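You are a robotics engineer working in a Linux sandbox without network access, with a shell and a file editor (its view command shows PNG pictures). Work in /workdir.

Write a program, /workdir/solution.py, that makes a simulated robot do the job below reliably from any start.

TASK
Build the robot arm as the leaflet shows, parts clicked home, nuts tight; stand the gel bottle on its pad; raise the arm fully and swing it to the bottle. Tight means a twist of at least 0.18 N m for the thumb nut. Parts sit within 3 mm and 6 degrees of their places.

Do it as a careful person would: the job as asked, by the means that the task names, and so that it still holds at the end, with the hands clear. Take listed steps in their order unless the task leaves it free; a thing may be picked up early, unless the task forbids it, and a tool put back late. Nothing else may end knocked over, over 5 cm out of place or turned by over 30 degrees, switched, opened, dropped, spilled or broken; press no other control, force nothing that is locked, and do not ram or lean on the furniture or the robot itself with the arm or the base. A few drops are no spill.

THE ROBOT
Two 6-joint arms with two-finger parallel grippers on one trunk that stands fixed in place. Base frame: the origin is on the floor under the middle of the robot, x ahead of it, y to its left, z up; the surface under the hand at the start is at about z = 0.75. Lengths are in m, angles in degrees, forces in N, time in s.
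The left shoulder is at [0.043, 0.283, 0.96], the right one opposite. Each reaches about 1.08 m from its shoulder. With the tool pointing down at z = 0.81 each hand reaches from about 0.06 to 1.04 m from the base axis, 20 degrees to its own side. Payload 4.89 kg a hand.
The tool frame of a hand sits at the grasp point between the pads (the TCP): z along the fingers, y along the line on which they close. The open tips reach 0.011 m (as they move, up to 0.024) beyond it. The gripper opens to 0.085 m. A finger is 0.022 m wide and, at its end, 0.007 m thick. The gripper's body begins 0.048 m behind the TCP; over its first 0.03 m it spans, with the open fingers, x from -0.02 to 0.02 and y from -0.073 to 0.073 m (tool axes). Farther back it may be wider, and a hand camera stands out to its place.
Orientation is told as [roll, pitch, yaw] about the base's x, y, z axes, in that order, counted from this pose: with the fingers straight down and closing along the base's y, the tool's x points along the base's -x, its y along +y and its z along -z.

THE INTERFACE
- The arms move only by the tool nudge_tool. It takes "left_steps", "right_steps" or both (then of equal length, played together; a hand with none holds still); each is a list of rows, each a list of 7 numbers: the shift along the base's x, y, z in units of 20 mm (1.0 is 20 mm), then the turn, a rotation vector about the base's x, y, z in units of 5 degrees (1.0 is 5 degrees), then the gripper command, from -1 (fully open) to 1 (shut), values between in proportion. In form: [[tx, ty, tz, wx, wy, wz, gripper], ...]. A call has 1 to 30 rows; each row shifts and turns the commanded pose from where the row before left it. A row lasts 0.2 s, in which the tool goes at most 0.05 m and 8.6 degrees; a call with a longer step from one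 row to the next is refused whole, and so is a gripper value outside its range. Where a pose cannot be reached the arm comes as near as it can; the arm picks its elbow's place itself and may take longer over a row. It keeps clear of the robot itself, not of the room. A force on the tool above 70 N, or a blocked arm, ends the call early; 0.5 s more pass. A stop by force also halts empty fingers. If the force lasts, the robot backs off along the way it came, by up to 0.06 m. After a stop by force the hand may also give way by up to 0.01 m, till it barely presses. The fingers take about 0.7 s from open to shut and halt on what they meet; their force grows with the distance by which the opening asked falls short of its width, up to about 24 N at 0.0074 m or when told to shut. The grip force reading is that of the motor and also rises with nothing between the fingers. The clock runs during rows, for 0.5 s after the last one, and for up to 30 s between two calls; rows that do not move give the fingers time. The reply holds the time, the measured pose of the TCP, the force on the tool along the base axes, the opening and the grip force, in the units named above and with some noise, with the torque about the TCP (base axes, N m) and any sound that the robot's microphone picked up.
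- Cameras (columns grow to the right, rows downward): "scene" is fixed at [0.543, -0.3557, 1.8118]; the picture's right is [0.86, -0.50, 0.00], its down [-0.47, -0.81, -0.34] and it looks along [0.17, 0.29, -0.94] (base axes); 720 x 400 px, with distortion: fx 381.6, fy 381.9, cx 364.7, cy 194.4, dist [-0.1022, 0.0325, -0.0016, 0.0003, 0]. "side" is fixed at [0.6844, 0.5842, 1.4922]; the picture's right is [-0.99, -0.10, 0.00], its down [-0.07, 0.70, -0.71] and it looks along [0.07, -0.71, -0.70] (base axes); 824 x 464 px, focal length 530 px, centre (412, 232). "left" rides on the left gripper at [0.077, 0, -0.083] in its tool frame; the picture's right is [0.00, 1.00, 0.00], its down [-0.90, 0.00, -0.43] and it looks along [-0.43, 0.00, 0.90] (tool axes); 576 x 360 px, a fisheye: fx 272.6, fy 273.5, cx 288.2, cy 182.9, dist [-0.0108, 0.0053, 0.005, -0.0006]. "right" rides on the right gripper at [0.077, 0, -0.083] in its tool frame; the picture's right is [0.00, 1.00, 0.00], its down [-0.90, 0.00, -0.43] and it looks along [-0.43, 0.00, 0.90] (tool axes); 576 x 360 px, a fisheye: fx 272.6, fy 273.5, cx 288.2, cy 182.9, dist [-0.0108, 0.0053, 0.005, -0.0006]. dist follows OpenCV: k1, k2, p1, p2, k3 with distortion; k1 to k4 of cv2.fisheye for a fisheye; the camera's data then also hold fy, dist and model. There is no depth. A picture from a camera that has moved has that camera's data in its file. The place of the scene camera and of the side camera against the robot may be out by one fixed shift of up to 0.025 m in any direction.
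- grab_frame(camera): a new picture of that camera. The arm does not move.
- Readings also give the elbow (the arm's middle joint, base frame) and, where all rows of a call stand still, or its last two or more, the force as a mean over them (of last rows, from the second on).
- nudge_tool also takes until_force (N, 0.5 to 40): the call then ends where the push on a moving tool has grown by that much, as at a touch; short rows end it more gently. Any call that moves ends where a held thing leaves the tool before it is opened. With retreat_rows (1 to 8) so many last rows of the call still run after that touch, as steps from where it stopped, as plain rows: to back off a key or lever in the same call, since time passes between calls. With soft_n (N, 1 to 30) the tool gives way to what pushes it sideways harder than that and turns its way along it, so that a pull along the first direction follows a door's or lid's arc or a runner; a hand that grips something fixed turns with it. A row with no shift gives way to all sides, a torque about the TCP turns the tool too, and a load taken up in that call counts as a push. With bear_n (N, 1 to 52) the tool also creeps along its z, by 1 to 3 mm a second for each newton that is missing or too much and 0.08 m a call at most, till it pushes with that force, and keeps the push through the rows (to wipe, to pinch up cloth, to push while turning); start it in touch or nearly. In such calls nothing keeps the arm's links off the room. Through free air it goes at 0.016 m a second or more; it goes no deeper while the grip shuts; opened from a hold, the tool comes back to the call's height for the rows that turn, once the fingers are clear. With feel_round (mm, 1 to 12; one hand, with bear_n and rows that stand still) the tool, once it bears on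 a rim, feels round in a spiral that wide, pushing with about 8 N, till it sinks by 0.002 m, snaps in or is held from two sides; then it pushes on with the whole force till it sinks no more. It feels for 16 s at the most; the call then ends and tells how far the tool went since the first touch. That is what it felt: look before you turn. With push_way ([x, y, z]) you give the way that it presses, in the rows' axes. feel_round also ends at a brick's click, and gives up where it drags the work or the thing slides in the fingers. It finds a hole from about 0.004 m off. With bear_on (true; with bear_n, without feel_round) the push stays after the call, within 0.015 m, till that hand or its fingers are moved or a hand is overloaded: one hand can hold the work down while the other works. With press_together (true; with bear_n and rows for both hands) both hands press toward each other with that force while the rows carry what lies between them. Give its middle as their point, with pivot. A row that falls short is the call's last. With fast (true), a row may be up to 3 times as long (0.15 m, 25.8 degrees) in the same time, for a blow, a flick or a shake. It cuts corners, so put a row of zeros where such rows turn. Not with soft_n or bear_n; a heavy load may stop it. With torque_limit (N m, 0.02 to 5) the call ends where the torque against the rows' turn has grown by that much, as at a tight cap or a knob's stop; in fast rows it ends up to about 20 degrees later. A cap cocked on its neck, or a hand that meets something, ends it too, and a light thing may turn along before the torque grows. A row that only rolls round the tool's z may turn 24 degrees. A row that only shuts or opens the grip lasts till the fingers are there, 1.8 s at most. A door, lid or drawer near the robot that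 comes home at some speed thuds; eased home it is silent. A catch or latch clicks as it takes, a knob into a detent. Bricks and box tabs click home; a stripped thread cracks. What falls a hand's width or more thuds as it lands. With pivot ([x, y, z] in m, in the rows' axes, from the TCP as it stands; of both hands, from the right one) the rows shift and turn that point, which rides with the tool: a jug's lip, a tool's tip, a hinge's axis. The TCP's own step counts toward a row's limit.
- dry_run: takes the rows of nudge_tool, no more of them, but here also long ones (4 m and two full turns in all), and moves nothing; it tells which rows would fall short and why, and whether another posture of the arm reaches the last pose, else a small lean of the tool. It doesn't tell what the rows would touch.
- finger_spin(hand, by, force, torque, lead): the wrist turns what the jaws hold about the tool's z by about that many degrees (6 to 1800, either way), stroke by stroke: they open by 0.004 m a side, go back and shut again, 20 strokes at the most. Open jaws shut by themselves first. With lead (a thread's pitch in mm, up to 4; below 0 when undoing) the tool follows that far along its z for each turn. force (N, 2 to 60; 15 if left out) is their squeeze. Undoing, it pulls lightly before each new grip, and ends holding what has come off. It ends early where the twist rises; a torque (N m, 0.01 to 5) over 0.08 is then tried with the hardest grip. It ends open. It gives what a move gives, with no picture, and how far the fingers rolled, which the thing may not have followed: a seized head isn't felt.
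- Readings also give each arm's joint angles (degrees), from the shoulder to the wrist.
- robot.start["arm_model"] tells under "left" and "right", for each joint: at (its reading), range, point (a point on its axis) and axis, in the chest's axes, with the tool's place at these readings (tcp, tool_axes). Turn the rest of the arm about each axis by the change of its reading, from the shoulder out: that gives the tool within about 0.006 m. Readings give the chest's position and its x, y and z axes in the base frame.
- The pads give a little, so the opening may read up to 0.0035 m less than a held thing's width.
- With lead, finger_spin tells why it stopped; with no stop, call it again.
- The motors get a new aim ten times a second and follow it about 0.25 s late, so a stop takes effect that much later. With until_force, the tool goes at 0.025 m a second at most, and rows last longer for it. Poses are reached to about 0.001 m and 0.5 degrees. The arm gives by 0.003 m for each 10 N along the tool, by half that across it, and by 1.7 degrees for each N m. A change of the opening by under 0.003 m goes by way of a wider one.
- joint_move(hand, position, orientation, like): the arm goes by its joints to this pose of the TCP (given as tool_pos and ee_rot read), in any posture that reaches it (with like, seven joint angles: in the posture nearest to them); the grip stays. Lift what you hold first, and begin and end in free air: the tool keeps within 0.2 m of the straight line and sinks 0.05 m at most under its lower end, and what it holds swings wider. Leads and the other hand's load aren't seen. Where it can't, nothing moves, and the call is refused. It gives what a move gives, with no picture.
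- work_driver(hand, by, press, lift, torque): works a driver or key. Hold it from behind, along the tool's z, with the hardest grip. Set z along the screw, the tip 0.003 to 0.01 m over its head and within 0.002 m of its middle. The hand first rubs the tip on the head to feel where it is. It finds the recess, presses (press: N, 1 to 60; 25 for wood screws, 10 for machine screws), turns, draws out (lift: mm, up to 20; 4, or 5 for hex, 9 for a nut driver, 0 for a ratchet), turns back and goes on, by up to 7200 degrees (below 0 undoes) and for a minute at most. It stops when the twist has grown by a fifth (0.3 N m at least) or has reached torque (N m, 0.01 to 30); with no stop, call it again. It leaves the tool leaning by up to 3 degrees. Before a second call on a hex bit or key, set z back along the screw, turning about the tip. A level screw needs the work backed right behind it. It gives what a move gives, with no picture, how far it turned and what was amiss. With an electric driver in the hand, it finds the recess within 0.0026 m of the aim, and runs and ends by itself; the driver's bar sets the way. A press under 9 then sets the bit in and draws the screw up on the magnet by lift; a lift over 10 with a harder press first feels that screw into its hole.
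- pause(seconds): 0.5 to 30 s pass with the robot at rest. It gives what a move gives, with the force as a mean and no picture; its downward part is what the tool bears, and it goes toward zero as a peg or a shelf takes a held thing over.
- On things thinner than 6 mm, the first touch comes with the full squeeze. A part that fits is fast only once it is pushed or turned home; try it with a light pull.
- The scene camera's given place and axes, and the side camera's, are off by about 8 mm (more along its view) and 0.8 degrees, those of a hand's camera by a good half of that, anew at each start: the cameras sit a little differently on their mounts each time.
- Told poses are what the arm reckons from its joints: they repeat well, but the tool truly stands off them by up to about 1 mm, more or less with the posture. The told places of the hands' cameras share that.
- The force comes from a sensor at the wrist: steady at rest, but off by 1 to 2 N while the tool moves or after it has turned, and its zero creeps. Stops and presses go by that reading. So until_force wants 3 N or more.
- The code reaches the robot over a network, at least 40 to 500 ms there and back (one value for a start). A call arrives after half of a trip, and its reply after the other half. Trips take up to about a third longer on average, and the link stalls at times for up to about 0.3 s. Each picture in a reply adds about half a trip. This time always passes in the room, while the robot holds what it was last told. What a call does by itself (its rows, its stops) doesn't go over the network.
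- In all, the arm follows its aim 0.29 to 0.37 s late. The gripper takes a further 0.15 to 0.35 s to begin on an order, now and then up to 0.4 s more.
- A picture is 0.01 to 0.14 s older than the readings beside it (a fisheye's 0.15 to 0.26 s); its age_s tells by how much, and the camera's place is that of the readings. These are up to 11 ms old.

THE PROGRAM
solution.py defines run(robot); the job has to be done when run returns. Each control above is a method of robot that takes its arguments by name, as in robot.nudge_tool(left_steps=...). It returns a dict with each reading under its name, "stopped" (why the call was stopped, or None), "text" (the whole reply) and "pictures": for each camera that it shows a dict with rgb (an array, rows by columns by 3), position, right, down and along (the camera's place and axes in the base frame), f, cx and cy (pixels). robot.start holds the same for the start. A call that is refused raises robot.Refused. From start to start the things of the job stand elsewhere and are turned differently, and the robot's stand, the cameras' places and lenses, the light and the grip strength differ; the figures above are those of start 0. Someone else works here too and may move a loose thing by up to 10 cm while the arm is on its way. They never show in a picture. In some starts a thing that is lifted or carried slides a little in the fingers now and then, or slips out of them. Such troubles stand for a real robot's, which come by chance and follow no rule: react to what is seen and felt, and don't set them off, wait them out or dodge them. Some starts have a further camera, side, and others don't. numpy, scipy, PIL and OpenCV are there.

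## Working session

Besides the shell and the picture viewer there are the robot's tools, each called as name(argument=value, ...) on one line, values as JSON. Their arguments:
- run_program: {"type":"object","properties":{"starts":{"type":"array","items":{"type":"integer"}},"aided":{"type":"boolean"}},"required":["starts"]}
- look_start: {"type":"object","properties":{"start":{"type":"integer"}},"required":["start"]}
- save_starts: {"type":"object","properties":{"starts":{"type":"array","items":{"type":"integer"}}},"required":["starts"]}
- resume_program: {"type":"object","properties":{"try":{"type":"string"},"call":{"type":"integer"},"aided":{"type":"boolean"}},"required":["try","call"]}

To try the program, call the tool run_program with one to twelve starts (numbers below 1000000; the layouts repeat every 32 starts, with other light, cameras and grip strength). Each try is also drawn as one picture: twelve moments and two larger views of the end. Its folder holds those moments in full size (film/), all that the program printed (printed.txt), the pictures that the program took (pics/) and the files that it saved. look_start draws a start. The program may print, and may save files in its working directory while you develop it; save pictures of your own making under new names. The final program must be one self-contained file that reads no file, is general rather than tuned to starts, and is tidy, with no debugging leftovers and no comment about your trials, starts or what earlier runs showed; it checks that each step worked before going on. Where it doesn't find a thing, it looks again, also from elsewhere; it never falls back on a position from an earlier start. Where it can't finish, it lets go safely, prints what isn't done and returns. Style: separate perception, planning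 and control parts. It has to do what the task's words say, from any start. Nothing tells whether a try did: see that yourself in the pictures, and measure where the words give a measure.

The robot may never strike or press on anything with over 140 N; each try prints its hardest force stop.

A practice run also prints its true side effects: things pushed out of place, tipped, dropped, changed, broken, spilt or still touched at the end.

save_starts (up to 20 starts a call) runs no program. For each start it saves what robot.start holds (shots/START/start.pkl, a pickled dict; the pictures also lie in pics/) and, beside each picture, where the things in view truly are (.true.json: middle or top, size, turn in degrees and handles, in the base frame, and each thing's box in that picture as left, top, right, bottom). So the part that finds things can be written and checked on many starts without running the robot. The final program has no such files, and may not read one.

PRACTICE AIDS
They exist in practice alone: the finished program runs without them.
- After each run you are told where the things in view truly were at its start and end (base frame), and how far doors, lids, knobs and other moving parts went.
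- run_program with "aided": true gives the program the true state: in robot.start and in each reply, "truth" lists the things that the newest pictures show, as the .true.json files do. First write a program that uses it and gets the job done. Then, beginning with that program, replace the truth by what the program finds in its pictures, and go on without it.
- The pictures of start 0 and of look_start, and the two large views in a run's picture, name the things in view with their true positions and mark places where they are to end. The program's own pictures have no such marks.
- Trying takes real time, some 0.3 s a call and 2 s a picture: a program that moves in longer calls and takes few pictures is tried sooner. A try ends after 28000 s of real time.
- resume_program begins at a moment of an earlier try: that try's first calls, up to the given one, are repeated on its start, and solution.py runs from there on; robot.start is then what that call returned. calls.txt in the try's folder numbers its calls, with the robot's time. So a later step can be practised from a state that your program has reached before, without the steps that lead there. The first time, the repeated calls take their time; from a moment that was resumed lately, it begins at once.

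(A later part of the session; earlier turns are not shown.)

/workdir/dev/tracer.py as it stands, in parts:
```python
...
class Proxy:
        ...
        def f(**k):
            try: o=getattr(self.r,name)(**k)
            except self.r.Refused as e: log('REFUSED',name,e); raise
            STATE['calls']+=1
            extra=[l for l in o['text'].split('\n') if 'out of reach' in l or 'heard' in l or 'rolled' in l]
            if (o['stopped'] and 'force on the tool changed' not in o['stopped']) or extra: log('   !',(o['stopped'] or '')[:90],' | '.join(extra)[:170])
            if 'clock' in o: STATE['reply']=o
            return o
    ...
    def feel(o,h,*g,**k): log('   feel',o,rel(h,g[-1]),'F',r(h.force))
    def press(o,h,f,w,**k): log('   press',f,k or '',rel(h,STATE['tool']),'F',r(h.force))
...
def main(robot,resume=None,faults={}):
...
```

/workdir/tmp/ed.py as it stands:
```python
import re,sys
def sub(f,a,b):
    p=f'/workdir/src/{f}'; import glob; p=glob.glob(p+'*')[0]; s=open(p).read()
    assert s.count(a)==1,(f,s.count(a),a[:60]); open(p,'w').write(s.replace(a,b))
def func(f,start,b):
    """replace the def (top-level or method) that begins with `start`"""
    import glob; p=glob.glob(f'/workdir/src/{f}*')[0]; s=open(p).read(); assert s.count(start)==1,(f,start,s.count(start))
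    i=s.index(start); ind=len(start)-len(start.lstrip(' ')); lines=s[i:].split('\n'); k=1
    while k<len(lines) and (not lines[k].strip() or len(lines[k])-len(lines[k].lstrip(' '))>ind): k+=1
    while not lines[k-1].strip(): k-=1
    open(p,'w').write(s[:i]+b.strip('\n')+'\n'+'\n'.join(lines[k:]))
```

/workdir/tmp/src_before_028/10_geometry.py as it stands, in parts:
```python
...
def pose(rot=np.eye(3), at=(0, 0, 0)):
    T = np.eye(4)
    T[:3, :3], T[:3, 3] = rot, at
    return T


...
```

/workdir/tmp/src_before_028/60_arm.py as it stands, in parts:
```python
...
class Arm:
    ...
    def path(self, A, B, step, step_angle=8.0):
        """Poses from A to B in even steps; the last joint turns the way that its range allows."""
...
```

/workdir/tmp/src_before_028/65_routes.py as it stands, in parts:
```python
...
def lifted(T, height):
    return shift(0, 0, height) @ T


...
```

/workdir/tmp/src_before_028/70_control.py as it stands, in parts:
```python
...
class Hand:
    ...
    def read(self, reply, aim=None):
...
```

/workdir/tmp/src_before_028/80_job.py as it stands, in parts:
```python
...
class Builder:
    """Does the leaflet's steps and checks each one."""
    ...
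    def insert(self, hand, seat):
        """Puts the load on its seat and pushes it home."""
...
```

```bash
cd /workdir && sed -n 1,75p runs/027_start47/log.txt | cut -c1-190; grep -h "press" runs/02[3-7]*/log.txt | awk '{print $3,$4}' | sort | uniq -c | sort -rn | awk '{print $2}' | sort | uniq -c
```

```text
  0 cwd /workdir/runs/027_start47 [0.5248, -0.3258, 1.0208]
 25 calibrate [4.86 0.72 -9.81 -0.23 -0.27 0.01] [719.3 -239.7 759.4 0.1 0 -90.1] 0.59
 32 calibrate [-5.86 0.33 1.05 0.02 -0.06 -0.61] [720.8 -239.5 760.5 0.1 0 -90] 0.55
 32 #1 find_parts missing []  34s
 32 === cell t=197 clock=55
 32 #2 plan_transfer left w18 lean 30/30 cost 4.5 slack 391/201 seat [-117 -65 16] 
 32 #3 plan_transfer right w18 lean 0/0 cost 0.7 slack 203/257 seat [-117 -65 16] 
 36 #4 examine True cell [632 19 769] yaw -108 tilt 0 flat moved 1.6 merit 0.81 
 36 #5 vanished [] 
 36 #6 plan_transfer right w18 lean 0/0 cost 0.7 slack 203/257 seat [-117 -65 16] 
 38 #7 correction [-0.9 0.8 0.1 0 0 -0.3] merit 0.84 
 40    feel False [0.1 0.6 -0.2 -0.3 -0.2 0.3] F [-0.1 0.3 0]
 41    grip 17.5
 43    carried gap 17.5
 44    feel False [-0.1 0.2 -0.3 -0.1 -0.1 -0.2] F [-1.4 0.7 0.8]
 45 #8 fit_held [1.3 0.4 -0.6 0 0.6 0] merit 0.78 
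 45 #9 track_base True [0.2 0.2 0.5 0.1] joints -0.4 -0.5 
 45 #10 sight_seat [0 0 0 0 0 0] 
 46    above [0.3 0.1 19.8 -0.3 0 0.2]
 47    feel True [0.4 0.3 8 -0.3 0.1 0.2] F [0.3 0.3 -2.2]
 48    press 8  [0.5 0.4 4 -0.3 -0.1 0.2] F [-0.8 -0.6 5.6]
 49    !  heard: snap
 49    press 11  [0.7 0.5 0.6 -0.3 -0.2 0.2] F [0.2 0.4 7.4]
 53 #11 track_base True [-0.3 -0.6 0.2 -0.4] joints -0.4 -0.9 
 53 #12 misfit 1.2 
 53 === cell t=247 clock=127
 53 #13 plan_transfer left w18 lean 30/30 cost 4.6 slack 391/155 seat [-43 -65 16] 
 58 #14 examine True cell [582 187 759] yaw -93 tilt 0 flat moved 0.6 merit 0.93 
 58 #15 vanished [] 
 58 #16 plan_transfer left w18 lean 30/30 cost 4.6 slack 392/155 seat [-43 -65 16] 
 60 #17 correction [-0.1 0.5 0 0 0 -0.2] merit 0.97 
 62    feel False [0.1 0.5 0 -0.3 -0.2 0.2] F [-0.2 0.3 -0.1]
 63    grip 17.9
 65    carried gap 17.9
 66    feel False [0.6 0.7 0.1 -0.6 -0.1 0.1] F [-0.4 -0.7 -0.2]
 67 #18 fit_held [-0.3 0.4 0.2 0 0.8 0] merit 0.76 
 67 #19 track_base True [0.4 -0.4 -0.7 0.2] joints -0.3 -0.4 
 67 #20 sight_seat [0 0 0 0 0 0] 
 68    above [-0.9 0.2 20.6 0.1 -0.1 -0.2]
 69    feel True [-0.4 0.8 7.6 0.3 0 -0.3] F [-1.2 2.7 -1.7]
 70    press 8  [0.1 0.9 4.8 -0.2 0 0] F [-1.5 5.3 7.2]
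 71    press 11  [0.1 1 4.8 -0.3 0 -0.1] F [-2.3 5.4 10.7]
 72    press 14  [0.1 1 4.7 -0.4 0 -0.2] F [-2.5 5.8 12.5]
 73    press 20  [0.3 1 4.3 -0.6 -0.1 -0.3] F [-3.3 6.4 18.6]
 74    press 26  [0.1 1.1 3.5 -0.8 -0.2 -0.3] F [-5 7.2 24.6]
 76    carried gap 17.5
 77    feel True [0.1 0 -14.1 0.7 0.4 0.2] F [0.4 0.6 1.1]
 79 #21 fit_held [0 0.2 -0.1 0 -1.1 0] merit 0.32 
 79 #22 track_base True [0 0.2 0 0.1] joints -0.2 -0.2 
 79 #23 sight_seat [0 0 0 0 0 0] 
 80    above [0 0.3 13.1 0.1 0.2 0.1]
 81    feel True [-0.1 0.7 8.1 0.2 0.2 0.1] F [0 1 -0.5]
 82    press 8  [0.2 0.5 4.4 -0.2 0 0.1] F [-1.3 5.2 7.1]
 83    press 11  [0.2 0.5 3.9 -0.3 0 0] F [-2.4 5.3 11]
 84    press 14  [0.2 0.6 3.7 -0.3 0 0.1] F [-3 5.8 14.6]
 85    press 20  [0.2 0.6 3.7 -0.4 -0.1 0] F [-4.5 6.4 20.3]
 86    press 26  [0.4 0.7 3.3 -0.5 -0.1 -0.1] F [-5.5 7.3 24.4]
 88    carried gap 17.5
 89    feel True [-0.3 0 -13.9 0.4 0.1 0] F [-0.2 0.2 0.8]
 91 #24 fit_held [0.2 0 -0.2 0 -1.4 0] merit 0.38 
 91 #25 track_base True [0.4 0 -0.2 0.1] joints -0.2 -0.1 
 91 #26 sight_seat [0 0 0 0 0 0] 
 92    above [0.1 -0.3 13.5 -0.3 -0.1 -0.1]
 93    feel True [0.3 0.6 6.8 -0.2 -0.1 -0.1] F [0.5 1.7 -2.1]
 94    press 8  [0.4 0.3 3.5 -0.6 -0.3 -0.2] F [-1.4 6.2 7.3]
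 95    press 11  [0.4 0.3 3.5 -0.7 -0.3 -0.2] F [-2.2 6.4 9.7]
 96    press 14  [0.4 0.3 3.4 -0.7 -0.3 -0.2] F [-2.7 6.9 13.3]
 97    press 20  [0.5 0.3 3.4 -0.7 -0.5 -0.3] F [-4.5 7.9 20.7]
 98    press 26  [0.5 0.2 3.1 -0.7 -0.5 -0.1] F [-5.5 8 25.6]
 99 SAY Setback: the cell doesn't go home
100    carried gap 17.5
101    feel True [-0.1 -1.5 5.6 0.5 0.3 0.2] F [0.2 0.4 -0.1]
104 === cell t=355 clock=230
104 #27 plan_transfer left w18 lean 30/30 cost 4.8 slack 391/155 seat [-43 -65 16] 
108 #28 examine True cell [582 186 759] yaw -93 tilt 0 flat moved 1.0 merit 0.93 
     14 11
      6 14
      3 20
      4 26
     23 8
```

```bash
cd /workdir && cat > tmp/pr.py <<'EOF'
import glob,re,collections,numpy as np
for d in sorted(glob.glob('/workdir/runs/02[1-9]*')+glob.glob('/workdir/runs/03*')):
    try: L=open(d+'/log.txt').read().split('\n')
    except: continue
    seq=[];kind=''
    def flush():
        global seq
        if len(seq)>2 or any('FR' in s for s in seq): print(d.split('/')[-1],kind,' '.join(seq))
        seq=[]
    snap=False
    for l in L:
        if '===' in l and 'pose_arm' not in l: flush(); kind=l.split('=== ')[1].split(' t=')[0]
        if ' above ' in l: flush()
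        if 'heard: snap' in l: snap=True
        m=re.search(r'press (\d+) (\{.*\})? ?\[(.*?)\] F \[(.*?)\]',l)
        if m:
            p=[float(x) for x in m[3].split()]; F=[float(x) for x in m[4].split()]
            seq.append(f'{m[1]}{"FR" if m[2] else ""}:h{p[2]:.1f},s{np.hypot(*F[:2]):.0f}'+('!' if snap else '')); snap=False
    flush()
EOF
python tmp/pr.py
```

```text
021_start28 cell 8:h10.6,s2 11FR:h3.2,s0 14:h3.0,s4 20:h1.2,s5
021_start28 cell 8:h3.9,s4 11:h3.9,s4 14:h3.8,s5 20:h2.3,s5
021_start28 cell 8:h3.0,s2 11:h2.9,s3 14:h2.8,s4 20:h0.8,s5!
021_start4 cell 8:h6.4,s4 11FR:h0.7,s0!
021_start5 cell 8:h7.6,s2 11FR:h1.6,s0!
022_start10 counterweight 8:h0.4,s2! 11:h0.4,s3 14:h0.4,s3 14:h0.3,s3
022_start10 counterweight 8:h0.9,s4 11:h0.9,s2 14:h0.8,s2 14:h0.8,s2
022_start10 counterweight 8:h2.2,s5 11:h0.9,s5 14:h0.8,s3 14:h0.8,s3
022_start21 cell 8:h6.6,s5 11FR:h1.5,s0!
022_start8 forearm 8:h5.9,s1 11:h5.7,s3 14:h5.7,s3 20:h5.5,s5 26:h5.0,s6
022_start8 forearm 8:h7.4,s2 11FR:h4.9,s1 14:h4.8,s3 20:h4.7,s4 26:h4.6,s3
022_start8 forearm 8:h4.7,s1 11:h4.6,s2 14:h4.5,s3 20:h4.3,s2 26:h4.2,s4
022_start8 forearm 8:h6.8,s2 11FR:h5.0,s1 14:h4.9,s3 20:h4.9,s4 26:h4.9,s6
022_start8 forearm 8:h7.2,s1 11FR:h4.5,s0 14:h4.3,s3 20:h4.4,s4 26:h4.1,s4
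022_start8 forearm 8:h8.6,s2 11FR:h5.9,s1 14:h5.8,s3 20:h5.7,s4 26:h5.7,s5
022_start8 forearm 8:h7.8,s1 11FR:h5.9,s1 14:h5.7,s3 20:h5.7,s4 26:h5.8,s5
022_start8 forearm 8:h6.7,s1 11FR:h5.2,s11 14:h5.1,s12 20:h5.1,s12 26:h5.0,s12
022_start8 forearm 8:h11.7,s0 11FR:h5.4,s1 14:h5.3,s3 20:h5.2,s5 26:h4.9,s6
022_start8 forearm 8:h8.3,s1 11FR:h5.8,s1 14:h5.7,s2 20:h5.7,s3 26:h5.6,s5
022_start8 forearm 8:h7.9,s1 11FR:h6.1,s1
022_start8 forearm 8:h7.3,s1 11FR:h5.7,s3 14:h5.7,s5 20:h5.6,s6 26:h5.5,s6
022_start8 forearm 8:h12.0,s1 11FR:h6.0,s5
022_start8 forearm 8:h5.6,s1 11:h5.6,s3 14:h5.5,s4 20:h5.5,s5 26:h5.4,s6
022_start8 forearm 8:h8.7,s2 11FR:h5.9,s1 14:h5.8,s3 20:h5.5,s4 26:h5.2,s5
022_start8 forearm 8:h5.8,s1 11:h5.8,s2 14:h5.8,s3 20:h5.7,s1 26:h5.7,s3
022_start8 forearm 8:h5.2,s1 11:h4.7,s2 14:h4.7,s3 20:h4.4,s3 26:h4.4,s4
022_start8 forearm 8:h5.9,s1 11:h4.6,s3 14:h4.5,s3 20:h4.5,s5 26:h4.8,s7
022_start8 forearm 8:h5.4,s1 11:h4.7,s2 14:h4.7,s3 20:h4.6,s1 26:h4.5,s3
022_start8 forearm 8:h5.1,s1 11:h4.4,s0 14:h4.4,s0 20:h4.3,s2 26:h4.2,s4
022_start8 forearm 8:h4.6,s2 11:h4.3,s3 14:h4.2,s3 20:h4.2,s5 26:h4.0,s6
022_start8 forearm 8:h4.9,s1 11:h4.8,s3 14:h4.6,s3 20:h4.6,s3 26:h4.5,s4
022_start8 forearm 8:h5.1,s3 11:h5.0,s3 14:h5.0,s3 20:h5.0,s3 26:h4.9,s4
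022_start8 forearm 8:h5.9,s2 11:h5.1,s0 14:h5.1,s4 20:h5.1,s2 26:h5.0,s4
022_start8 forearm 8:h6.5,s1 11FR:h5.4,s0 14:h5.2,s4 20:h5.1,s5 26:h5.1,s4
022_start8 forearm 8:h6.3,s1 11FR:h5.1,s1 14:h5.0,s3 20:h4.9,s4 26:h4.7,s2
022_start8 forearm 8:h8.1,s2 11FR:h5.8,s0 14:h5.7,s3 20:h5.6,s5 26:h5.6,s3
022_start8 forearm 8:h7.8,s2 11FR:h5.8,s1 14:h5.7,s3 20:h5.6,s4 26:h5.6,s3
022_start8 forearm 8:h6.3,s2 11FR:h5.4,s14 14:h5.3,s14 20:h5.3,s15 26:h5.2,s14
022_start8 forearm 8:h25.7,s1 11FR:h6.1,s0
022_start8 forearm 8:h8.0,s1 11FR:h6.3,s5
022_start8 forearm 8:h8.5,s1 11FR:h7.5,s8
022_start8 forearm 8:h16.4,s0 11FR:h8.0,s1
022_start8 forearm 8:h11.8,s0 11FR:h5.2,s1 14:h5.1,s5 20:h5.2,s4 26:h5.1,s3
022_start8 forearm 8:h5.8,s1 11:h4.3,s2 14:h4.2,s2 20:h4.1,s4 26:h3.9,s5
022_start8 forearm 8:h6.5,s1 11FR:h4.4,s1 14:h4.2,s3 20:h4.2,s4 26:h4.0,s4
022_start8 forearm 8:h24.2,s2 11FR:h4.4,s1 14:h4.2,s3 20:h4.1,s5 26:h3.7,s7
022_start8 forearm 8:h4.2,s1 11:h4.1,s2 14:h4.1,s3 20:h4.0,s5 26:h4.0,s4
022_start8 forearm 8:h5.2,s0 11:h3.8,s3 14:h3.8,s0 20:h3.8,s2 26:h3.7,s4
023_start14 cell 8:h6.5,s3 11FR:h0.9,s1!
023_start19 forearm 8:h11.1,s0 11FR:h0.1,s9
023_start27 cell 8:h5.6,s5 11:h2.0,s4 14:h0.0,s7!
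024_start33 forearm 8:h10.9,s0 11FR:h1.0,s19
024_start41 cell 8:h6.6,s5 11FR:h0.8,s1!
024_start41 gripper block 8:h9.4,s0 11FR:h1.6,s1!
027_start39 cell 8:h7.9,s3 11FR:h1.4,s1!
027_start39 forearm 8:h25.4,s3! 11FR:h4.3,s1 14:h4.0,s2 20:h3.9,s4 26:h-0.1,s3
027_start39 thumb nut 8:h12.5,s1 11FR:h6.6,s0
027_start44 cell 8:h10.4,s1 11FR:h2.8,s1 14:h1.9,s3 20:h-1.7,s5!
027_start44 forearm 8:h10.7,s0! 11FR:h1.2,s2
027_start47 cell 8:h4.8,s6 11:h4.8,s6 14:h4.7,s6 20:h4.3,s7 26:h3.5,s9
027_start47 cell 8:h4.4,s5 11:h3.9,s6 14:h3.7,s7 20:h3.7,s8 26:h3.3,s9
027_start47 cell 8:h3.5,s6 11:h3.5,s7 14:h3.4,s7 20:h3.4,s9 26:h3.1,s10
027_start47 cell 8:h6.3,s2 11FR:h1.5,s0!
027_start47 forearm 8:h3.8,s1 11:h3.1,s3 14:h0.5,s2
027_start48 battery cover 8:h14.8,s1 11FR:h-0.6,s1!
```

```bash
cd /workdir && cat > tmp/e28b.py <<'EOF'
import sys; sys.path.insert(0,'/workdir/tmp')
from ed import *
func('80','    def push_home(','''
    def push_home(self, hand, kind, tool):
        """Presses harder and harder, and feels round where the load catches. True if it's home."""
        hand.sounds = ""
        hand.feel(lifted(tool, -2), force=4)
        if kind is BOTTLE:
            return True

        def height():
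            return hand.pose[2, 3] - tool[2, 3]

        def home():
            return "snap" in hand.sounds if kind.clicks else height() < (9 if kind is NUT else 2)

        for force in (8, 11, 14) if kind is WEIGHT else (8, 11, 14, 20, 26):
            entered = height() < 6
            if force == (14 if entered else 11):
                hand.press(force, -Z, feel_round=4)
            elif force == 8 or entered:
                hand.press(force, -Z)
            if home():
                break
        done = home()
        if not (done and kind is NUT):
            hand.press(3, -Z)
        return done
''')
EOF
python tmp/e28b.py; grep -h -B3 -A3 "snap" runs/02[3-7]*/log.txt | grep -A1 snap | grep feel | head; sed -n 66,82p runs/027_start47/calls.txt | cut -c1-200
cat > solution.py <<'EOF'
import os; os.environ['OMP_NUM_THREADS']='1'
import sys; sys.path.insert(0,'/workdir/dev')
import tracer
def run(robot):
    tracer.Builder.remaining=lambda b,f=tracer.Builder.remaining:[s for s in f(b) if 'cell' in s[0] or 'cover' in s[0] or 'weight' in s[0]]
    tracer.main(robot,resume=('027_start47',53))
EOF
```

```text
 50    press 11 {'feel_round': 4} [0.1 0.7 0.9 -0.4 0.1 0.1] F [0.8 -0.3 1.2]
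124    feel True [0.8 -0.5 1.9 -0.1 -0.3 -0.4] F [1.2 -0.1 -1.3]
270    feel False [0.1 0.2 1.8 0 0 0] F [0.1 0.1 3.2]
288    feel False [-0.1 -0.1 1.3 0.1 -0.1 0] F [-0.3 1.2 2.7]
306    feel True [0.1 1.3 1.5 -0.4 -0.2 0.4] F [-0.2 1 0.5]
324    feel False [0.3 -0.6 0.5 -0.2 0.3 0.1] F [-1.1 -2.1 0.9]
 88    feel True [-0.1 -0.7 3 -0.1 -0.3 -0.3] F [-1.5 -1.3 -0.9]
106    feel True [0.1 -1.1 1.9 0.1 -0.1 -0.1] F [-1 -0.7 -1.4]
210    feel True [0.6 0.1 2.2 0.1 0.6 -0.1] F [0.2 -0.1 0.1]
228    feel False [0.4 0.1 2 0.3 0.1 -0.1] F [-0.3 -0.3 3.2]
66 165.1 s nudge_tool
67 165.3 s grab_frame
68 167.1 s nudge_tool
69 169.0 s nudge_tool
70 170.6 s nudge_tool
71 172.1 s nudge_tool
72 173.6 s nudge_tool
73 175.2 s nudge_tool
74 176.7 s nudge_tool
75 178.7 s nudge_tool
76 179.9 s nudge_tool
77 181.8 s nudge_tool
78 183.3 s nudge_tool
79 183.5 s grab_frame
80 185.3 s nudge_tool
81 186.8 s nudge_tool
82 188.3 s nudge_tool
```

resume_program(try="027_start47", call=53)

```text
start 47: the program ran to its end; ended at 305 s after 71 calls; force stops 0; side effects: none; picture: runs/028_start47/film.png
truly, at the start (base frame, m): arm base middle [0.72, -0.24, 0.796], turned -90.0 degrees; teal forearm middle [0.568, -0.379, 0.776], turned 97.0 degrees; hand gel bottle middle [0.592, -0.554, 0.794], turned 91.0 degrees; blue cell middle [0.63, 0.019, 0.769], turned -108.0 degrees; blue cell middle [0.582, 0.186, 0.759], turned -93.0 degrees; battery cover middle [0.762, 0.001, 0.773], turned 8.0 degrees; orange shoulder motor middle [0.535, 0.173, 0.787], turned 160.0 degrees; brass counterweight middle [0.538, -0.086, 0.769], turned -153.0 degrees; thumb nut middle [0.588, -0.075, 0.767], turned 149.0 degrees; thumb nut middle [0.702, 0.063, 0.767], turned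 5.0 degrees; cream wrist motor middle [0.5, -0.189, 0.773], turned 17.0 degrees; orange gripper block middle [0.715, 0.139, 0.77], turned 167.0 degrees; jaw middle [0.513, 0.004, 0.764], turned -66.0 degrees; jaw middle [0.51, 0.105, 0.756], turned -92.0 degrees; blue press top middle [0.592, -0.554, 0.85], turned to 0.0 degrees (shut 0.0, open 20.0); gel bottle cap middle [0.592, -0.554, 0.836], turned 91.0 degrees
truly, at the end (base frame, m): arm base middle [0.72, -0.24, 0.796], turned -90.0 degrees; teal forearm middle [0.568, -0.379, 0.776], turned 97.0 degrees; hand gel bottle middle [0.592, -0.554, 0.794], turned 91.0 degrees; blue cell middle [0.655, -0.123, 0.785], turned -90.0 degrees; blue cell middle [0.655, -0.197, 0.785], turned -90.0 degrees; battery cover middle [0.655, -0.16, 0.786], turned -90.0 degrees; orange shoulder motor middle [0.535, 0.173, 0.787], turned 160.0 degrees; brass counterweight middle [0.757, -0.099, 0.837], turned -90.0 degrees; thumb nut middle [0.588, -0.075, 0.767], turned 149.0 degrees; thumb nut middle [0.702, 0.063, 0.767], turned 5.0 degrees; cream wrist motor middle [0.5, -0.189, 0.773], turned 17.0 degrees; orange gripper block middle [0.715, 0.139, 0.77], turned 167.0 degrees; jaw middle [0.513, 0.004, 0.764], turned -66.0 degrees; jaw middle [0.51, 0.105, 0.756], turned -92.0 degrees; blue press top middle [0.592, -0.554, 0.85], turned to 0.0 degrees (shut 0.0, open 20.0); gel bottle cap middle [0.592, -0.554, 0.836], turned 91.0 degrees
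truly, parts that move: blue press top turns from 0 (shut) to 20 (open) degrees: 0 at the start, 0 to 0 on the way, 0 at the end; upper arm turns from 0 (shut) to 25 (open) degrees: -0 at the start, -0 to -0 on the way, 0 at the end; arm turntable turns from 0 (shut) to 24 (open) degrees: 0 at the start, 0 to 0.1 on the way, 0.1 at the end; battery charger lid turns from 0 (shut) to 125 (open) degrees: -0 at the start, -0 to -0 on the way, -0 at the end; test button slides from 0 (shut) to 2 (open) mm: -0 at the start, -0 to -0 on the way, -0 at the end; battery tester lid turns from 0 (shut) to 125 (open) degrees: -0 at the start, -0 to -0 on the way, -0 at the end
124 The arm is built, raised and swung.
```

```bash
cd /workdir && cut -c1-170 runs/028_start47/log.txt
```

```text
  0 cwd /workdir/runs/028_start47 [0.6545, -0.122, 0.8207]
 53 === cell t=65 clock=127
 53 #1 plan_transfer left w18 lean 30/30 cost 4.6 slack 391/155 seat [-43 -65 16] 
 58 #2 examine True cell [582 187 759] yaw -93 tilt 0 flat moved 0.5 merit 0.93 
 58 #3 vanished [] 
 58 #4 plan_transfer left w18 lean 30/30 cost 4.6 slack 392/155 seat [-43 -65 16] 
 60 #5 correction [0.3 0.2 0 0 0 -0.2] merit 0.97 
 62    feel False [1 -0.3 0.7 -0.5 0.3 -0.1] F [0 0 -0.4]
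 63    grip 17.9
 65    carried gap 17.9
 66    feel False [1.6 0.4 1.6 -0.2 0.2 -0.1] F [0.3 -0.1 -0.2]
 67 #6 fit_held [0.3 0.5 0.3 0 0.9 0] merit 0.84 
 67 #7 track_base True [0.1 -0.4 -0.7 0.2] joints -0.4 -0.4 
 67 #8 sight_seat [0 0 0 0 0 0] 
 68    above [-0.8 -0.8 21.6 -0.2 -0.1 0.1]
 69    feel True [-0.3 0.2 8.2 -0.3 -0.1 0] F [0.6 0 -0.5]
 70    press 8  [-0.3 0.2 5.1 -0.4 -0.2 -0.1] F [-2.5 4.3 7.3]
 71    press 11  [-0.2 0.3 4.8 -0.5 -0.3 -0.1] F [-2 2 10.4]
 72    ! stopped in row 4 (left hand): it sank and bears again, or is held from two sides; the comm 
 72    press 14 {'feel_round': 4} [-0.8 0.7 4.5 -1 -0.7 0.3] F [0.7 -0.1 0]
 73    press 20  [-0.3 0.7 1.2 -1.6 -1.1 0.2] F [-1.8 -2.9 13.8]
 74    !  heard: snap
 74    press 26  [-0.3 0.8 -1.6 -1.9 -1.1 0.1] F [-5.2 0 24.5]
 75    press 3  [-0.3 0.8 -1.5 -1.5 -1 0.2] F [2 -1.9 2.7]
 79 #9 track_base True [0.5 0.3 0.1 0] joints -0.3 -0.4 
 79 #10 misfit 0.5 
 79 === battery cover t=119 clock=191
 79 #11 plan_transfer right w32 lean 0/0 cost 0.4 slack 104/274 seat [-80 -65 12] 
 85 #12 examine True battery cover [763 2 774] yaw 8 tilt 0 flat moved 1.2 merit 0.76 4s
 85 #13 vanished [] 
 85 #14 plan_transfer right w32 lean 0/0 cost 0.4 slack 103/274 seat [-80 -65 12] 
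 87 #15 correction [0.3 0.5 0.1 0 0 -0.1] merit 0.75 
 89    feel False [-0.3 -0.4 -0.4 0.2 0.2 -0.1] F [0.5 0.9 -1.1]
 90    grip 32.4
 92    carried gap 32.4
 93    feel False [0.2 0.4 0.2 0.3 -0.2 0.1] F [-0.6 0.2 -0.2]
 94 #16 fit_held [0 0.6 -0.7 0 0.2 0.1] merit 0.71 
 94 #17 track_base True [-0.7 1.9 0.1 0] joints -0.5 -0.9 
 94 #18 sight_seat [0 0 0 0 0 0] 
 95    above [-0.3 -0.3 31 -0.2 0.2 -0.1]
 96    ! stopped in row 10 (right hand): the force on the tool changed by as much as was asked; the heard: snap
 96    feel True [-0.1 -0.4 2.7 0.1 0.1 0] F [-1.1 -2 0.9]
 97    press 8  [-0.1 -0.4 0.7 0.1 0.1 0] F [-2 0 5.9]
 98    press 3  [-0.1 -0.3 0.7 0.1 0.1 0] F [-1.8 -2.3 2.3]
102 #19 track_base True [-0.1 0.6 0.5 0.2] joints -1.1 -0.9 
102 #20 misfit 1.1 
102 === counterweight t=173 clock=252
102 #21 plan_transfer right w26 lean 7/0 cost 4.7 slack 341/363 STOP [576 -196 760] 4s
106 #22 examine True counterweight [539 -86 769] yaw 25 tilt 0 flat moved 1.7 merit 0.70 
106 #23 vanished [] 
106 #24 plan_transfer right w30 lean 0/1 cost 0.6 slack 342/146 seat [-142 37 68] 
108 #25 correction [0.3 0.9 0 0 0 1.3] merit 0.92 
110    feel False [0.1 -0.7 -0.4 -0.1 0 -0.1] F [-0.4 0.3 0.4]
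111    grip 30.0
113    carried gap 30.0
114    feel False [0.5 -0.2 -0.1 0.1 -0.1 0] F [0.1 -0.2 -0.5]
115 #26 fit_held [-0.2 0.7 0.4 0 0.3 0] merit 0.94 
115 #27 track_base True [0.6 -1.3 -0.1 -0.1] joints -1.1 0.1 
115 #28 sight_seat [0 0 0 0 0 0] 
116    above [-0.4 0.4 15.4 -0.2 -0.1 0]
117    feel False [-0.1 0.6 0.9 -0.2 -0.1 0] F [0 0.6 1.3]
118    !  heard: snap
118    press 8  [-0.5 0.8 -1.9 -0.5 -0.2 0] F [-2.2 -0.7 8.6]
119    press 3  [-0.5 0.8 -2 -0.4 -0.2 0] F [-0.9 -0.4 2.6]
123 #29 track_base True [0.2 -0.1 0 0] joints -0.9 0.2 
123 #30 misfit 1.9 
124 SAY The arm is built, raised and swung.
124 END t=218 cpu=20 mem=200
```

```bash
cd /workdir && cat > solution.py <<'EOF'
import os; os.environ['OMP_NUM_THREADS']='1'
import sys; sys.path.insert(0,'/workdir/dev')
import tracer
def run(robot): tracer.main(robot,faults={35:dict(drops=['CELL','WEIGHT','FOREARM','BLOCK','JAW','BOTTLE'],seed=1)})
EOF
cp solution.py tmp/wrapper.py; nproc
```

```text
2
```

run_program(starts=[35,50,52,54,55,56])

```text
start 35: the program ran to its end; ended at 2079 s after 642 calls; force stops 0; side effects: none; picture: runs/029_start35/film.png
truly, at the start (base frame, m): arm base middle [0.82, -0.19, 0.796], turned -90.0 degrees; teal forearm middle [0.606, -0.237, 0.76], turned 89.0 degrees; hand gel bottle middle [0.798, -0.465, 0.794], turned -115.0 degrees; blue cell middle [0.667, 0.135, 0.769], turned -90.0 degrees; blue cell middle [0.781, 0.224, 0.759], turned 112.0 degrees; battery cover middle [0.926, 0.124, 0.773], turned -11.0 degrees; orange shoulder motor middle [0.785, 0.124, 0.797], turned -178.0 degrees; brass counterweight middle [0.733, 0.139, 0.769], turned -125.0 degrees; thumb nut middle [0.637, 0.21, 0.757], turned 69.0 degrees;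 thumb nut middle [0.611, 0.161, 0.759], turned 148.0 degrees; cream wrist motor middle [0.628, 0.078, 0.779], turned 19.0 degrees; orange gripper block middle [0.791, 0.063, 0.77], turned 126.0 degrees; jaw middle [0.669, 0.024, 0.766], turned 95.0 degrees; jaw middle [0.605, 0.004, 0.756], turned 101.0 degrees; arm kit board middle [0.772, -0.09, 0.758], turned -90.0 degrees; upper arm middle [0.857, -0.123, 0.82], turned to -0.0 degrees (shut 0.0, open 25.0)
truly, at the end (base frame, m): arm base middle [0.82, -0.19, 0.796], turned -90.0 degrees; teal forearm middle [0.816, -0.184, 0.888], turned -113.0 degrees; hand gel bottle middle [0.756, -0.316, 0.816], turned -98.0 degrees; blue cell middle [0.755, -0.073, 0.785], turned -90.0 degrees; blue cell middle [0.755, -0.147, 0.785], turned -90.0 degrees; battery cover middle [0.755, -0.11, 0.786], turned -90.0 degrees; orange shoulder motor middle [0.894, -0.106, 0.82], turned 66.0 degrees; brass counterweight middle [0.875, -0.049, 0.818], turned -114.0 degrees; thumb nut middle [0.841, -0.126, 0.868], turned -43.0 degrees; thumb nut middle [0.822, -0.169, 0.89], turned 103.0 degrees; cream wrist motor middle [0.81, -0.197, 0.918], turned 66.0 degrees; orange gripper block middle [0.794, -0.236, 0.928], turned 66.0 degrees; jaw middle [0.767, -0.24, 0.945], turned -114.0 degrees; jaw middle [0.809, -0.259, 0.945], turned -113.0 degrees
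truly, parts that move: upper arm turns from 0 (shut) to 25 (open) degrees: -0 at the start, -0 to 25 on the way, 24.9 at the end; blue press top turns from 0 (shut) to 20 (open) degrees: 0 at the start, 0 to 0 on the way, 0 at the end; arm turntable turns from 0 (shut) to 24 (open) degrees: 0 at the start, 0 to 24 on the way, 24 at the end
46 Setback: the cell slipped out of the fingers
139 Setback: the counterweight slipped out of the fingers
158 Setback: the counterweight has moved
163 Setback: the counterweight isn't where it was
263 Setback: the forearm slipped out of the fingers
403 Setback: the gripper block slipped out of the fingers
511 Setback: the jaw slipped out of the fingers
576 Setback: the gel bottle slipped out of the fingers
642 The arm is built, raised and swung.

start 50: the program ran to its end; ended at 1221 s after 373 calls; force stops 0; side effects: none; picture: runs/029_start50/film.png
truly, at the start (base frame, m): arm base middle [0.82, -0.24, 0.796], turned -90.0 degrees; teal forearm middle [0.689, -0.563, 0.76], turned -179.0 degrees; hand gel bottle middle [0.758, -0.474, 0.794], turned -124.0 degrees; blue cell middle [0.667, 0.085, 0.769], turned -90.0 degrees; blue cell middle [0.702, 0.199, 0.759], turned -129.0 degrees; battery cover middle [0.887, 0.045, 0.773], turned -90.0 degrees; orange shoulder motor middle [0.635, -0.025, 0.797], turned -166.0 degrees; brass counterweight middle [0.73, 0.091, 0.769], turned 175.0 degrees; thumb nut middle [0.626, 0.072, 0.767], turned -48.0 degrees; thumb nut middle [0.651, -0.076, 0.767], turned -82.0 degrees; cream wrist motor middle [0.759, 0.194, 0.769], turned 71.0 degrees; orange gripper block middle [0.83, 0.124, 0.77], turned -151.0 degrees; jaw middle [0.668, -0.19, 0.766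], turned -1.0 degrees; jaw middle [0.636, -0.137, 0.766], turned -139.0 degrees; blue press top middle [0.758, -0.474, 0.85], turned to 0.0 degrees (shut 0.0, open 20.0); gel bottle cap middle [0.758, -0.474, 0.836], turned -124.0 degrees
truly, at the end (base frame, m): arm base middle [0.82, -0.24, 0.796], turned -90.0 degrees; teal forearm middle [0.816, -0.235, 0.888], turned -113.0 degrees; hand gel bottle middle [0.755, -0.367, 0.816], turned 121.0 degrees; blue cell middle [0.755, -0.123, 0.785], turned -90.0 degrees; blue cell middle [0.755, -0.197, 0.786], turned -90.0 degrees; battery cover middle [0.755, -0.16, 0.786], turned -90.0 degrees; orange shoulder motor middle [0.894, -0.156, 0.82], turned 66.0 degrees; brass counterweight middle [0.875, -0.1, 0.818], turned -114.0 degrees; thumb nut middle [0.822, -0.219, 0.89], turned -103.0 degrees; thumb nut middle [0.841, -0.176, 0.868], turned -168.0 degrees; cream wrist motor middle [0.811, -0.248, 0.918], turned -113.0 degrees; orange gripper block middle [0.795, -0.286, 0.928], turned 67.0 degrees; jaw middle [0.768, -0.291, 0.945], turned -113.0 degrees; jaw middle [0.809, -0.309, 0.945], turned -113.0 degrees
truly, parts that move: blue press top turns from 0 (shut) to 20 (open) degrees: 0 at the start, 0 to 0 on the way, 0 at the end; upper arm turns from 0 (shut) to 25 (open) degrees: -0 at the start, -0 to 25 on the way, 25 at the end; arm turntable turns from 0 (shut) to 24 (open) degrees: 0 at the start, 0 to 24 on the way, 24 at the end
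373 The arm is built, raised and swung.

start 52: the program ran to its end; ended at 1184 s after 382 calls; force stops 0; side effects: none; picture: runs/029_start52/film.png
truly, at the start (base frame, m): arm base middle [0.82, -0.24, 0.796], turned -90.0 degrees; teal forearm middle [0.624, -0.382, 0.77], turned -86.0 degrees; hand gel bottle middle [0.821, -0.508, 0.794], turned -135.0 degrees; blue cell middle [0.631, 0.084, 0.769], turned -62.0 degrees; blue cell middle [0.642, 0.002, 0.769], turned -84.0 degrees; battery cover middle [0.903, 0.035, 0.773], turned 80.0 degrees; orange shoulder motor middle [0.713, 0.128, 0.797], turned -126.0 degrees; brass counterweight middle [0.683, -0.072, 0.769], turned -125.0 degrees; thumb nut middle [0.769, 0.084, 0.767], turned 13.0 degrees; thumb nut middle [0.624, 0.162, 0.757], turned -44.0 degrees; cream wrist motor middle [0.661, -0.183, 0.779], turned 175.0 degrees; orange gripper block middle [0.74, 0.197, 0.76], turned 142.0 degrees; jaw middle [0.607, -0.041, 0.756], turned -93.0 degrees; jaw middle [0.725, 0.014, 0.766], turned 115.0 degrees; upper arm middle [0.857, -0.174, 0.82], turned to -0.0 degrees (shut 0.0, open 25.0); blue press top middle [0.821, -0.508, 0.85], turned to 0.0 degrees (shut 0.0, open 20.0)
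truly, at the end (base frame, m): arm base middle [0.82, -0.24, 0.796], turned -90.0 degrees; teal forearm middle [0.816, -0.235, 0.887], turned -113.0 degrees; hand gel bottle middle [0.756, -0.368, 0.816], turned 82.0 degrees; blue cell middle [0.755, -0.123, 0.785], turned -90.0 degrees; blue cell middle [0.755, -0.197, 0.785], turned -90.0 degrees; battery cover middle [0.755, -0.16, 0.786], turned -90.0 degrees; orange shoulder motor middle [0.893, -0.156, 0.82], turned -114.0 degrees; brass counterweight middle [0.875, -0.099, 0.818], turned -114.0 degrees; thumb nut middle [0.841, -0.176, 0.868], turned -45.0 degrees; thumb nut middle [0.822, -0.22, 0.889], turned -171.0 degrees; cream wrist motor middle [0.81, -0.249, 0.917], turned -114.0 degrees; orange gripper block middle [0.794, -0.287, 0.927], turned 67.0 degrees; jaw middle [0.809, -0.31, 0.944], turned -113.0 degrees; jaw middle [0.767, -0.292, 0.944], turned -114.0 degrees
truly, parts that move: upper arm turns from 0 (shut) to 25 (open) degrees: -0 at the start, -0 to 25 on the way, 24.6 at the end; blue press top turns from 0 (shut) to 20 (open) degrees: 0 at the start, 0 to 0 on the way, 0 at the end; arm turntable turns from 0 (shut) to 24 (open) degrees: 0 at the start, 0 to 24 on the way, 24 at the end
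382 The arm is built, raised and swung.

start 54: the program ran to its end; ended at 1307 s after 426 calls; force stops 0; side effects: none; picture: runs/029_start54/film.png
truly, at the start (base frame, m): arm base middle [0.77, -0.19, 0.796], turned -90.0 degrees; teal forearm middle [0.621, -0.231, 0.775], turned 82.0 degrees; hand gel bottle middle [0.645, -0.531, 0.794], turned 17.0 degrees; blue cell middle [0.617, 0.135, 0.769], turned -90.0 degrees; blue cell middle [0.617, 0.045, 0.769], turned -90.0 degrees; battery cover middle [0.856, 0.073, 0.773], turned -77.0 degrees; orange shoulder motor middle [0.777, 0.189, 0.797], turned -171.0 degrees; brass counterweight middle [0.692, 0.166, 0.769], turned 63.0 degrees; thumb nut middle [0.623, 0.214, 0.757], turned 74.0 degrees; thumb nut middle [0.562, 0.182, 0.759], turned 109.0 degrees; cream wrist motor middle [0.786, 0.096, 0.779], turned 41.0 degrees; orange gripper block middle [0.692, 0.035, 0.77], turned -90.0 degrees; jaw middle [0.696, 0.279, 0.756], turned -65.0 degrees; jaw middle [0.622, -0.091, 0.766], turned -176.0 degrees; upper arm middle [0.807, -0.124, 0.82], turned to -0.0 degrees (shut 0.0, open 25.0); arm kit board middle [0.722, -0.09, 0.758], turned -90.0 degrees
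truly, at the end (base frame, m): arm base middle [0.77, -0.19, 0.796], turned -90.0 degrees; teal forearm middle [0.765, -0.185, 0.887], turned -114.0 degrees; hand gel bottle middle [0.706, -0.317, 0.816], turned -99.0 degrees; blue cell middle [0.705, -0.147, 0.785], turned -90.0 degrees; blue cell middle [0.705, -0.073, 0.786], turned -90.0 degrees; battery cover middle [0.705, -0.11, 0.786], turned -90.0 degrees; orange shoulder motor middle [0.844, -0.106, 0.82], turned -114.0 degrees; brass counterweight middle [0.825, -0.049, 0.818], turned -114.0 degrees; thumb nut middle [0.791, -0.126, 0.868], turned -46.0 degrees; thumb nut middle [0.772, -0.169, 0.89], turned 69.0 degrees; cream wrist motor middle [0.76, -0.198, 0.917], turned 66.0 degrees; orange gripper block middle [0.743, -0.236, 0.927], turned -114.0 degrees; jaw middle [0.758, -0.259, 0.944], turned -113.0 degrees; jaw middle [0.716, -0.241, 0.944], turned -113.0 degrees; blue press top middle [0.706, -0.317, 0.872], turned to 0.0 degrees (shut 0.0, open 20.0)
truly, parts that move: upper arm turns from 0 (shut) to 25 (open) degrees: -0 at the start, -0 to 25 on the way, 24.7 at the end; blue press top turns from 0 (shut) to 20 (open) degrees: 0 at the start, 0 to 0 on the way, 0 at the end; arm turntable turns from 0 (shut) to 24 (open) degrees: 0 at the start, 0 to 24 on the way, 24 at the end
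334 Setback: the jaw isn't where it was
426 The arm is built, raised and swung.

start 55: the program ran to its end; ended at 1412 s after 418 calls; force stops 0; side effects: none; picture: runs/029_start55/film.png
truly, at the start (base frame, m): arm base middle [0.72, -0.19, 0.796], turned -90.0 degrees; teal forearm middle [0.567, -0.258, 0.777], turned -90.0 degrees; hand gel bottle middle [0.626, -0.418, 0.794], turned 44.0 degrees; blue cell middle [0.719, 0.081, 0.769], turned 75.0 degrees; blue cell middle [0.612, -0.023, 0.769], turned -119.0 degrees; battery cover middle [0.787, 0.095, 0.773], turned -90.0 degrees; orange shoulder motor middle [0.615, 0.234, 0.787], turned 40.0 degrees; brass counterweight middle [0.69, 0.201, 0.765], turned 150.0 degrees; thumb nut middle [0.736, 0.007, 0.767], turned -97.0 degrees; thumb nut middle [0.505, -0.001, 0.757], turned 108.0 degrees; cream wrist motor middle [0.55, 0.225, 0.769], turned 174.0 degrees; orange gripper block middle [0.659, 0.072, 0.77], turned 7.0 degrees; jaw middle [0.502, -0.239, 0.756], turned -92.0 degrees; jaw middle [0.535, 0.118, 0.766], turned 94.0 degrees; blue press top middle [0.626, -0.418, 0.85], turned to 0.0 degrees (shut 0.0, open 20.0); gel bottle cap middle [0.626, -0.418, 0.836], turned 44.0 degrees
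truly, at the end (base frame, m): arm base middle [0.72, -0.19, 0.796], turned -90.0 degrees; teal forearm middle [0.716, -0.184, 0.888], turned -113.0 degrees; hand gel bottle middle [0.656, -0.319, 0.816], turned -105.0 degrees; blue cell middle [0.655, -0.073, 0.785], turned -90.0 degrees; blue cell middle [0.655, -0.147, 0.785], turned -90.0 degrees; battery cover middle [0.655, -0.11, 0.786], turned -90.0 degrees; orange shoulder motor middle [0.794, -0.106, 0.82], turned 66.0 degrees; brass counterweight middle [0.775, -0.049, 0.818], turned 66.0 degrees; thumb nut middle [0.722, -0.169, 0.89], turned 151.0 degrees; thumb nut middle [0.741, -0.126, 0.868], turned 86.0 degrees; cream wrist motor middle [0.71, -0.198, 0.918], turned -114.0 degrees; orange gripper block middle [0.694, -0.236, 0.928], turned -113.0 degrees; jaw middle [0.667, -0.241, 0.945], turned -113.0 degrees; jaw middle [0.708, -0.259, 0.944], turned -114.0 degrees; blue press top middle [0.656, -0.319, 0.872], turned to 0.0 degrees (shut 0.0, open 20.0); gel bottle cap middle [0.656, -0.319, 0.858], turned -105.0 degrees
truly, parts that move: blue press top turns from 0 (shut) to 20 (open) degrees: 0 at the start, 0 to 0 on the way, 0 at the end; upper arm turns from 0 (shut) to 25 (open) degrees: -0 at the start, -0 to 25 on the way, 24.9 at the end; battery tester lid turns from 0 (shut) to 125 (open) degrees: -0 at the start, -0 to -0 on the way, -0 at the end; test button slides from 0 (shut) to 2 (open) mm: -0 at the start, -0 to -0 on the way, -0 at the end; arm turntable turns from 0 (shut) to 24 (open) degrees: 0 at the start, 0 to 23.8 on the way, 23.8 at the end
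418 The arm is built, raised and swung.

start 56: the program ran to its end; ended at 1624 s after 444 calls; force stops 0; side effects: none; picture: runs/029_start56/film.png
truly, at the start (base frame, m): arm base middle [0.72, -0.19, 0.796], turned -90.0 degrees; teal forearm middle [0.528, -0.356, 0.77], turned 96.0 degrees; hand gel bottle middle [0.66, -0.421, 0.794], turned -57.0 degrees; blue cell middle [0.6, 0.108, 0.769], turned 103.0 degrees; blue cell middle [0.707, 0.142, 0.769], turned 10.0 degrees; battery cover middle [0.787, 0.095, 0.773], turned -90.0 degrees; orange shoulder motor middle [0.523, 0.122, 0.797], turned 53.0 degrees; brass counterweight middle [0.674, 0.046, 0.769], turned -116.0 degrees; thumb nut middle [0.588, 0.031, 0.767], turned -178.0 degrees; thumb nut middle [0.706, 0.092, 0.767], turned 82.0 degrees; cream wrist motor middle [0.741, 0.009, 0.779], turned -105.0 degrees; orange gripper block middle [0.649, 0.221, 0.766], turned -144.0 degrees; jaw middle [0.58, -0.092, 0.766], turned -50.0 degrees; jaw middle [0.502, 0.037, 0.756], turned 95.0 degrees; blue press top middle [0.66, -0.421, 0.85], turned to 0.0 degrees (shut 0.0, open 20.0); upper arm middle [0.757, -0.124, 0.82], turned to -0.0 degrees (shut 0.0, open 25.0)
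truly, at the end (base frame, m): arm base middle [0.72, -0.19, 0.796], turned -90.0 degrees; teal forearm middle [0.715, -0.184, 0.887], turned -114.0 degrees; hand gel bottle middle [0.655, -0.317, 0.816], turned -100.0 degrees; blue cell middle [0.655, -0.147, 0.785], turned -90.0 degrees; blue cell middle [0.655, -0.073, 0.785], turned -90.0 degrees; battery cover middle [0.655, -0.11, 0.786], turned -90.0 degrees; orange shoulder motor middle [0.794, -0.106, 0.82], turned 66.0 degrees; brass counterweight middle [0.775, -0.05, 0.818], turned -114.0 degrees; thumb nut middle [0.741, -0.126, 0.868], turned 152.0 degrees; thumb nut middle [0.722, -0.17, 0.89], turned 12.0 degrees; cream wrist motor middle [0.709, -0.198, 0.917], turned -114.0 degrees; orange gripper block middle [0.692, -0.236, 0.927], turned -114.0 degrees; jaw middle [0.707, -0.259, 0.944], turned -114.0 degrees; jaw middle [0.666, -0.24, 0.944], turned -114.0 degrees; blue press top middle [0.655, -0.317, 0.872], turned to 0.0 degrees (shut 0.0, open 20.0); gel bottle cap middle [0.655, -0.317, 0.858], turned -100.0 degrees
truly, parts that move: blue press top turns from 0 (shut) to 20 (open) degrees: 0 at the start, 0 to 0 on the way, 0 at the end; upper arm turns from 0 (shut) to 25 (open) degrees: -0 at the start, -0 to 25 on the way, 24.7 at the end; battery tester lid turns from 0 (shut) to 125 (open) degrees: -0 at the start, -0 to -0 on the way, -0 at the end; test button slides from 0 (shut) to 2 (open) mm: -0 at the start, -0 to -0 on the way, -0 at the end; arm turntable turns from 0 (shut) to 24 (open) degrees: 0 at the start, 0 to 24 on the way, 24 at the end
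289 Setback: the wrist motor doesn't sit in the fingers as it should
444 The arm is built, raised and swung.
```

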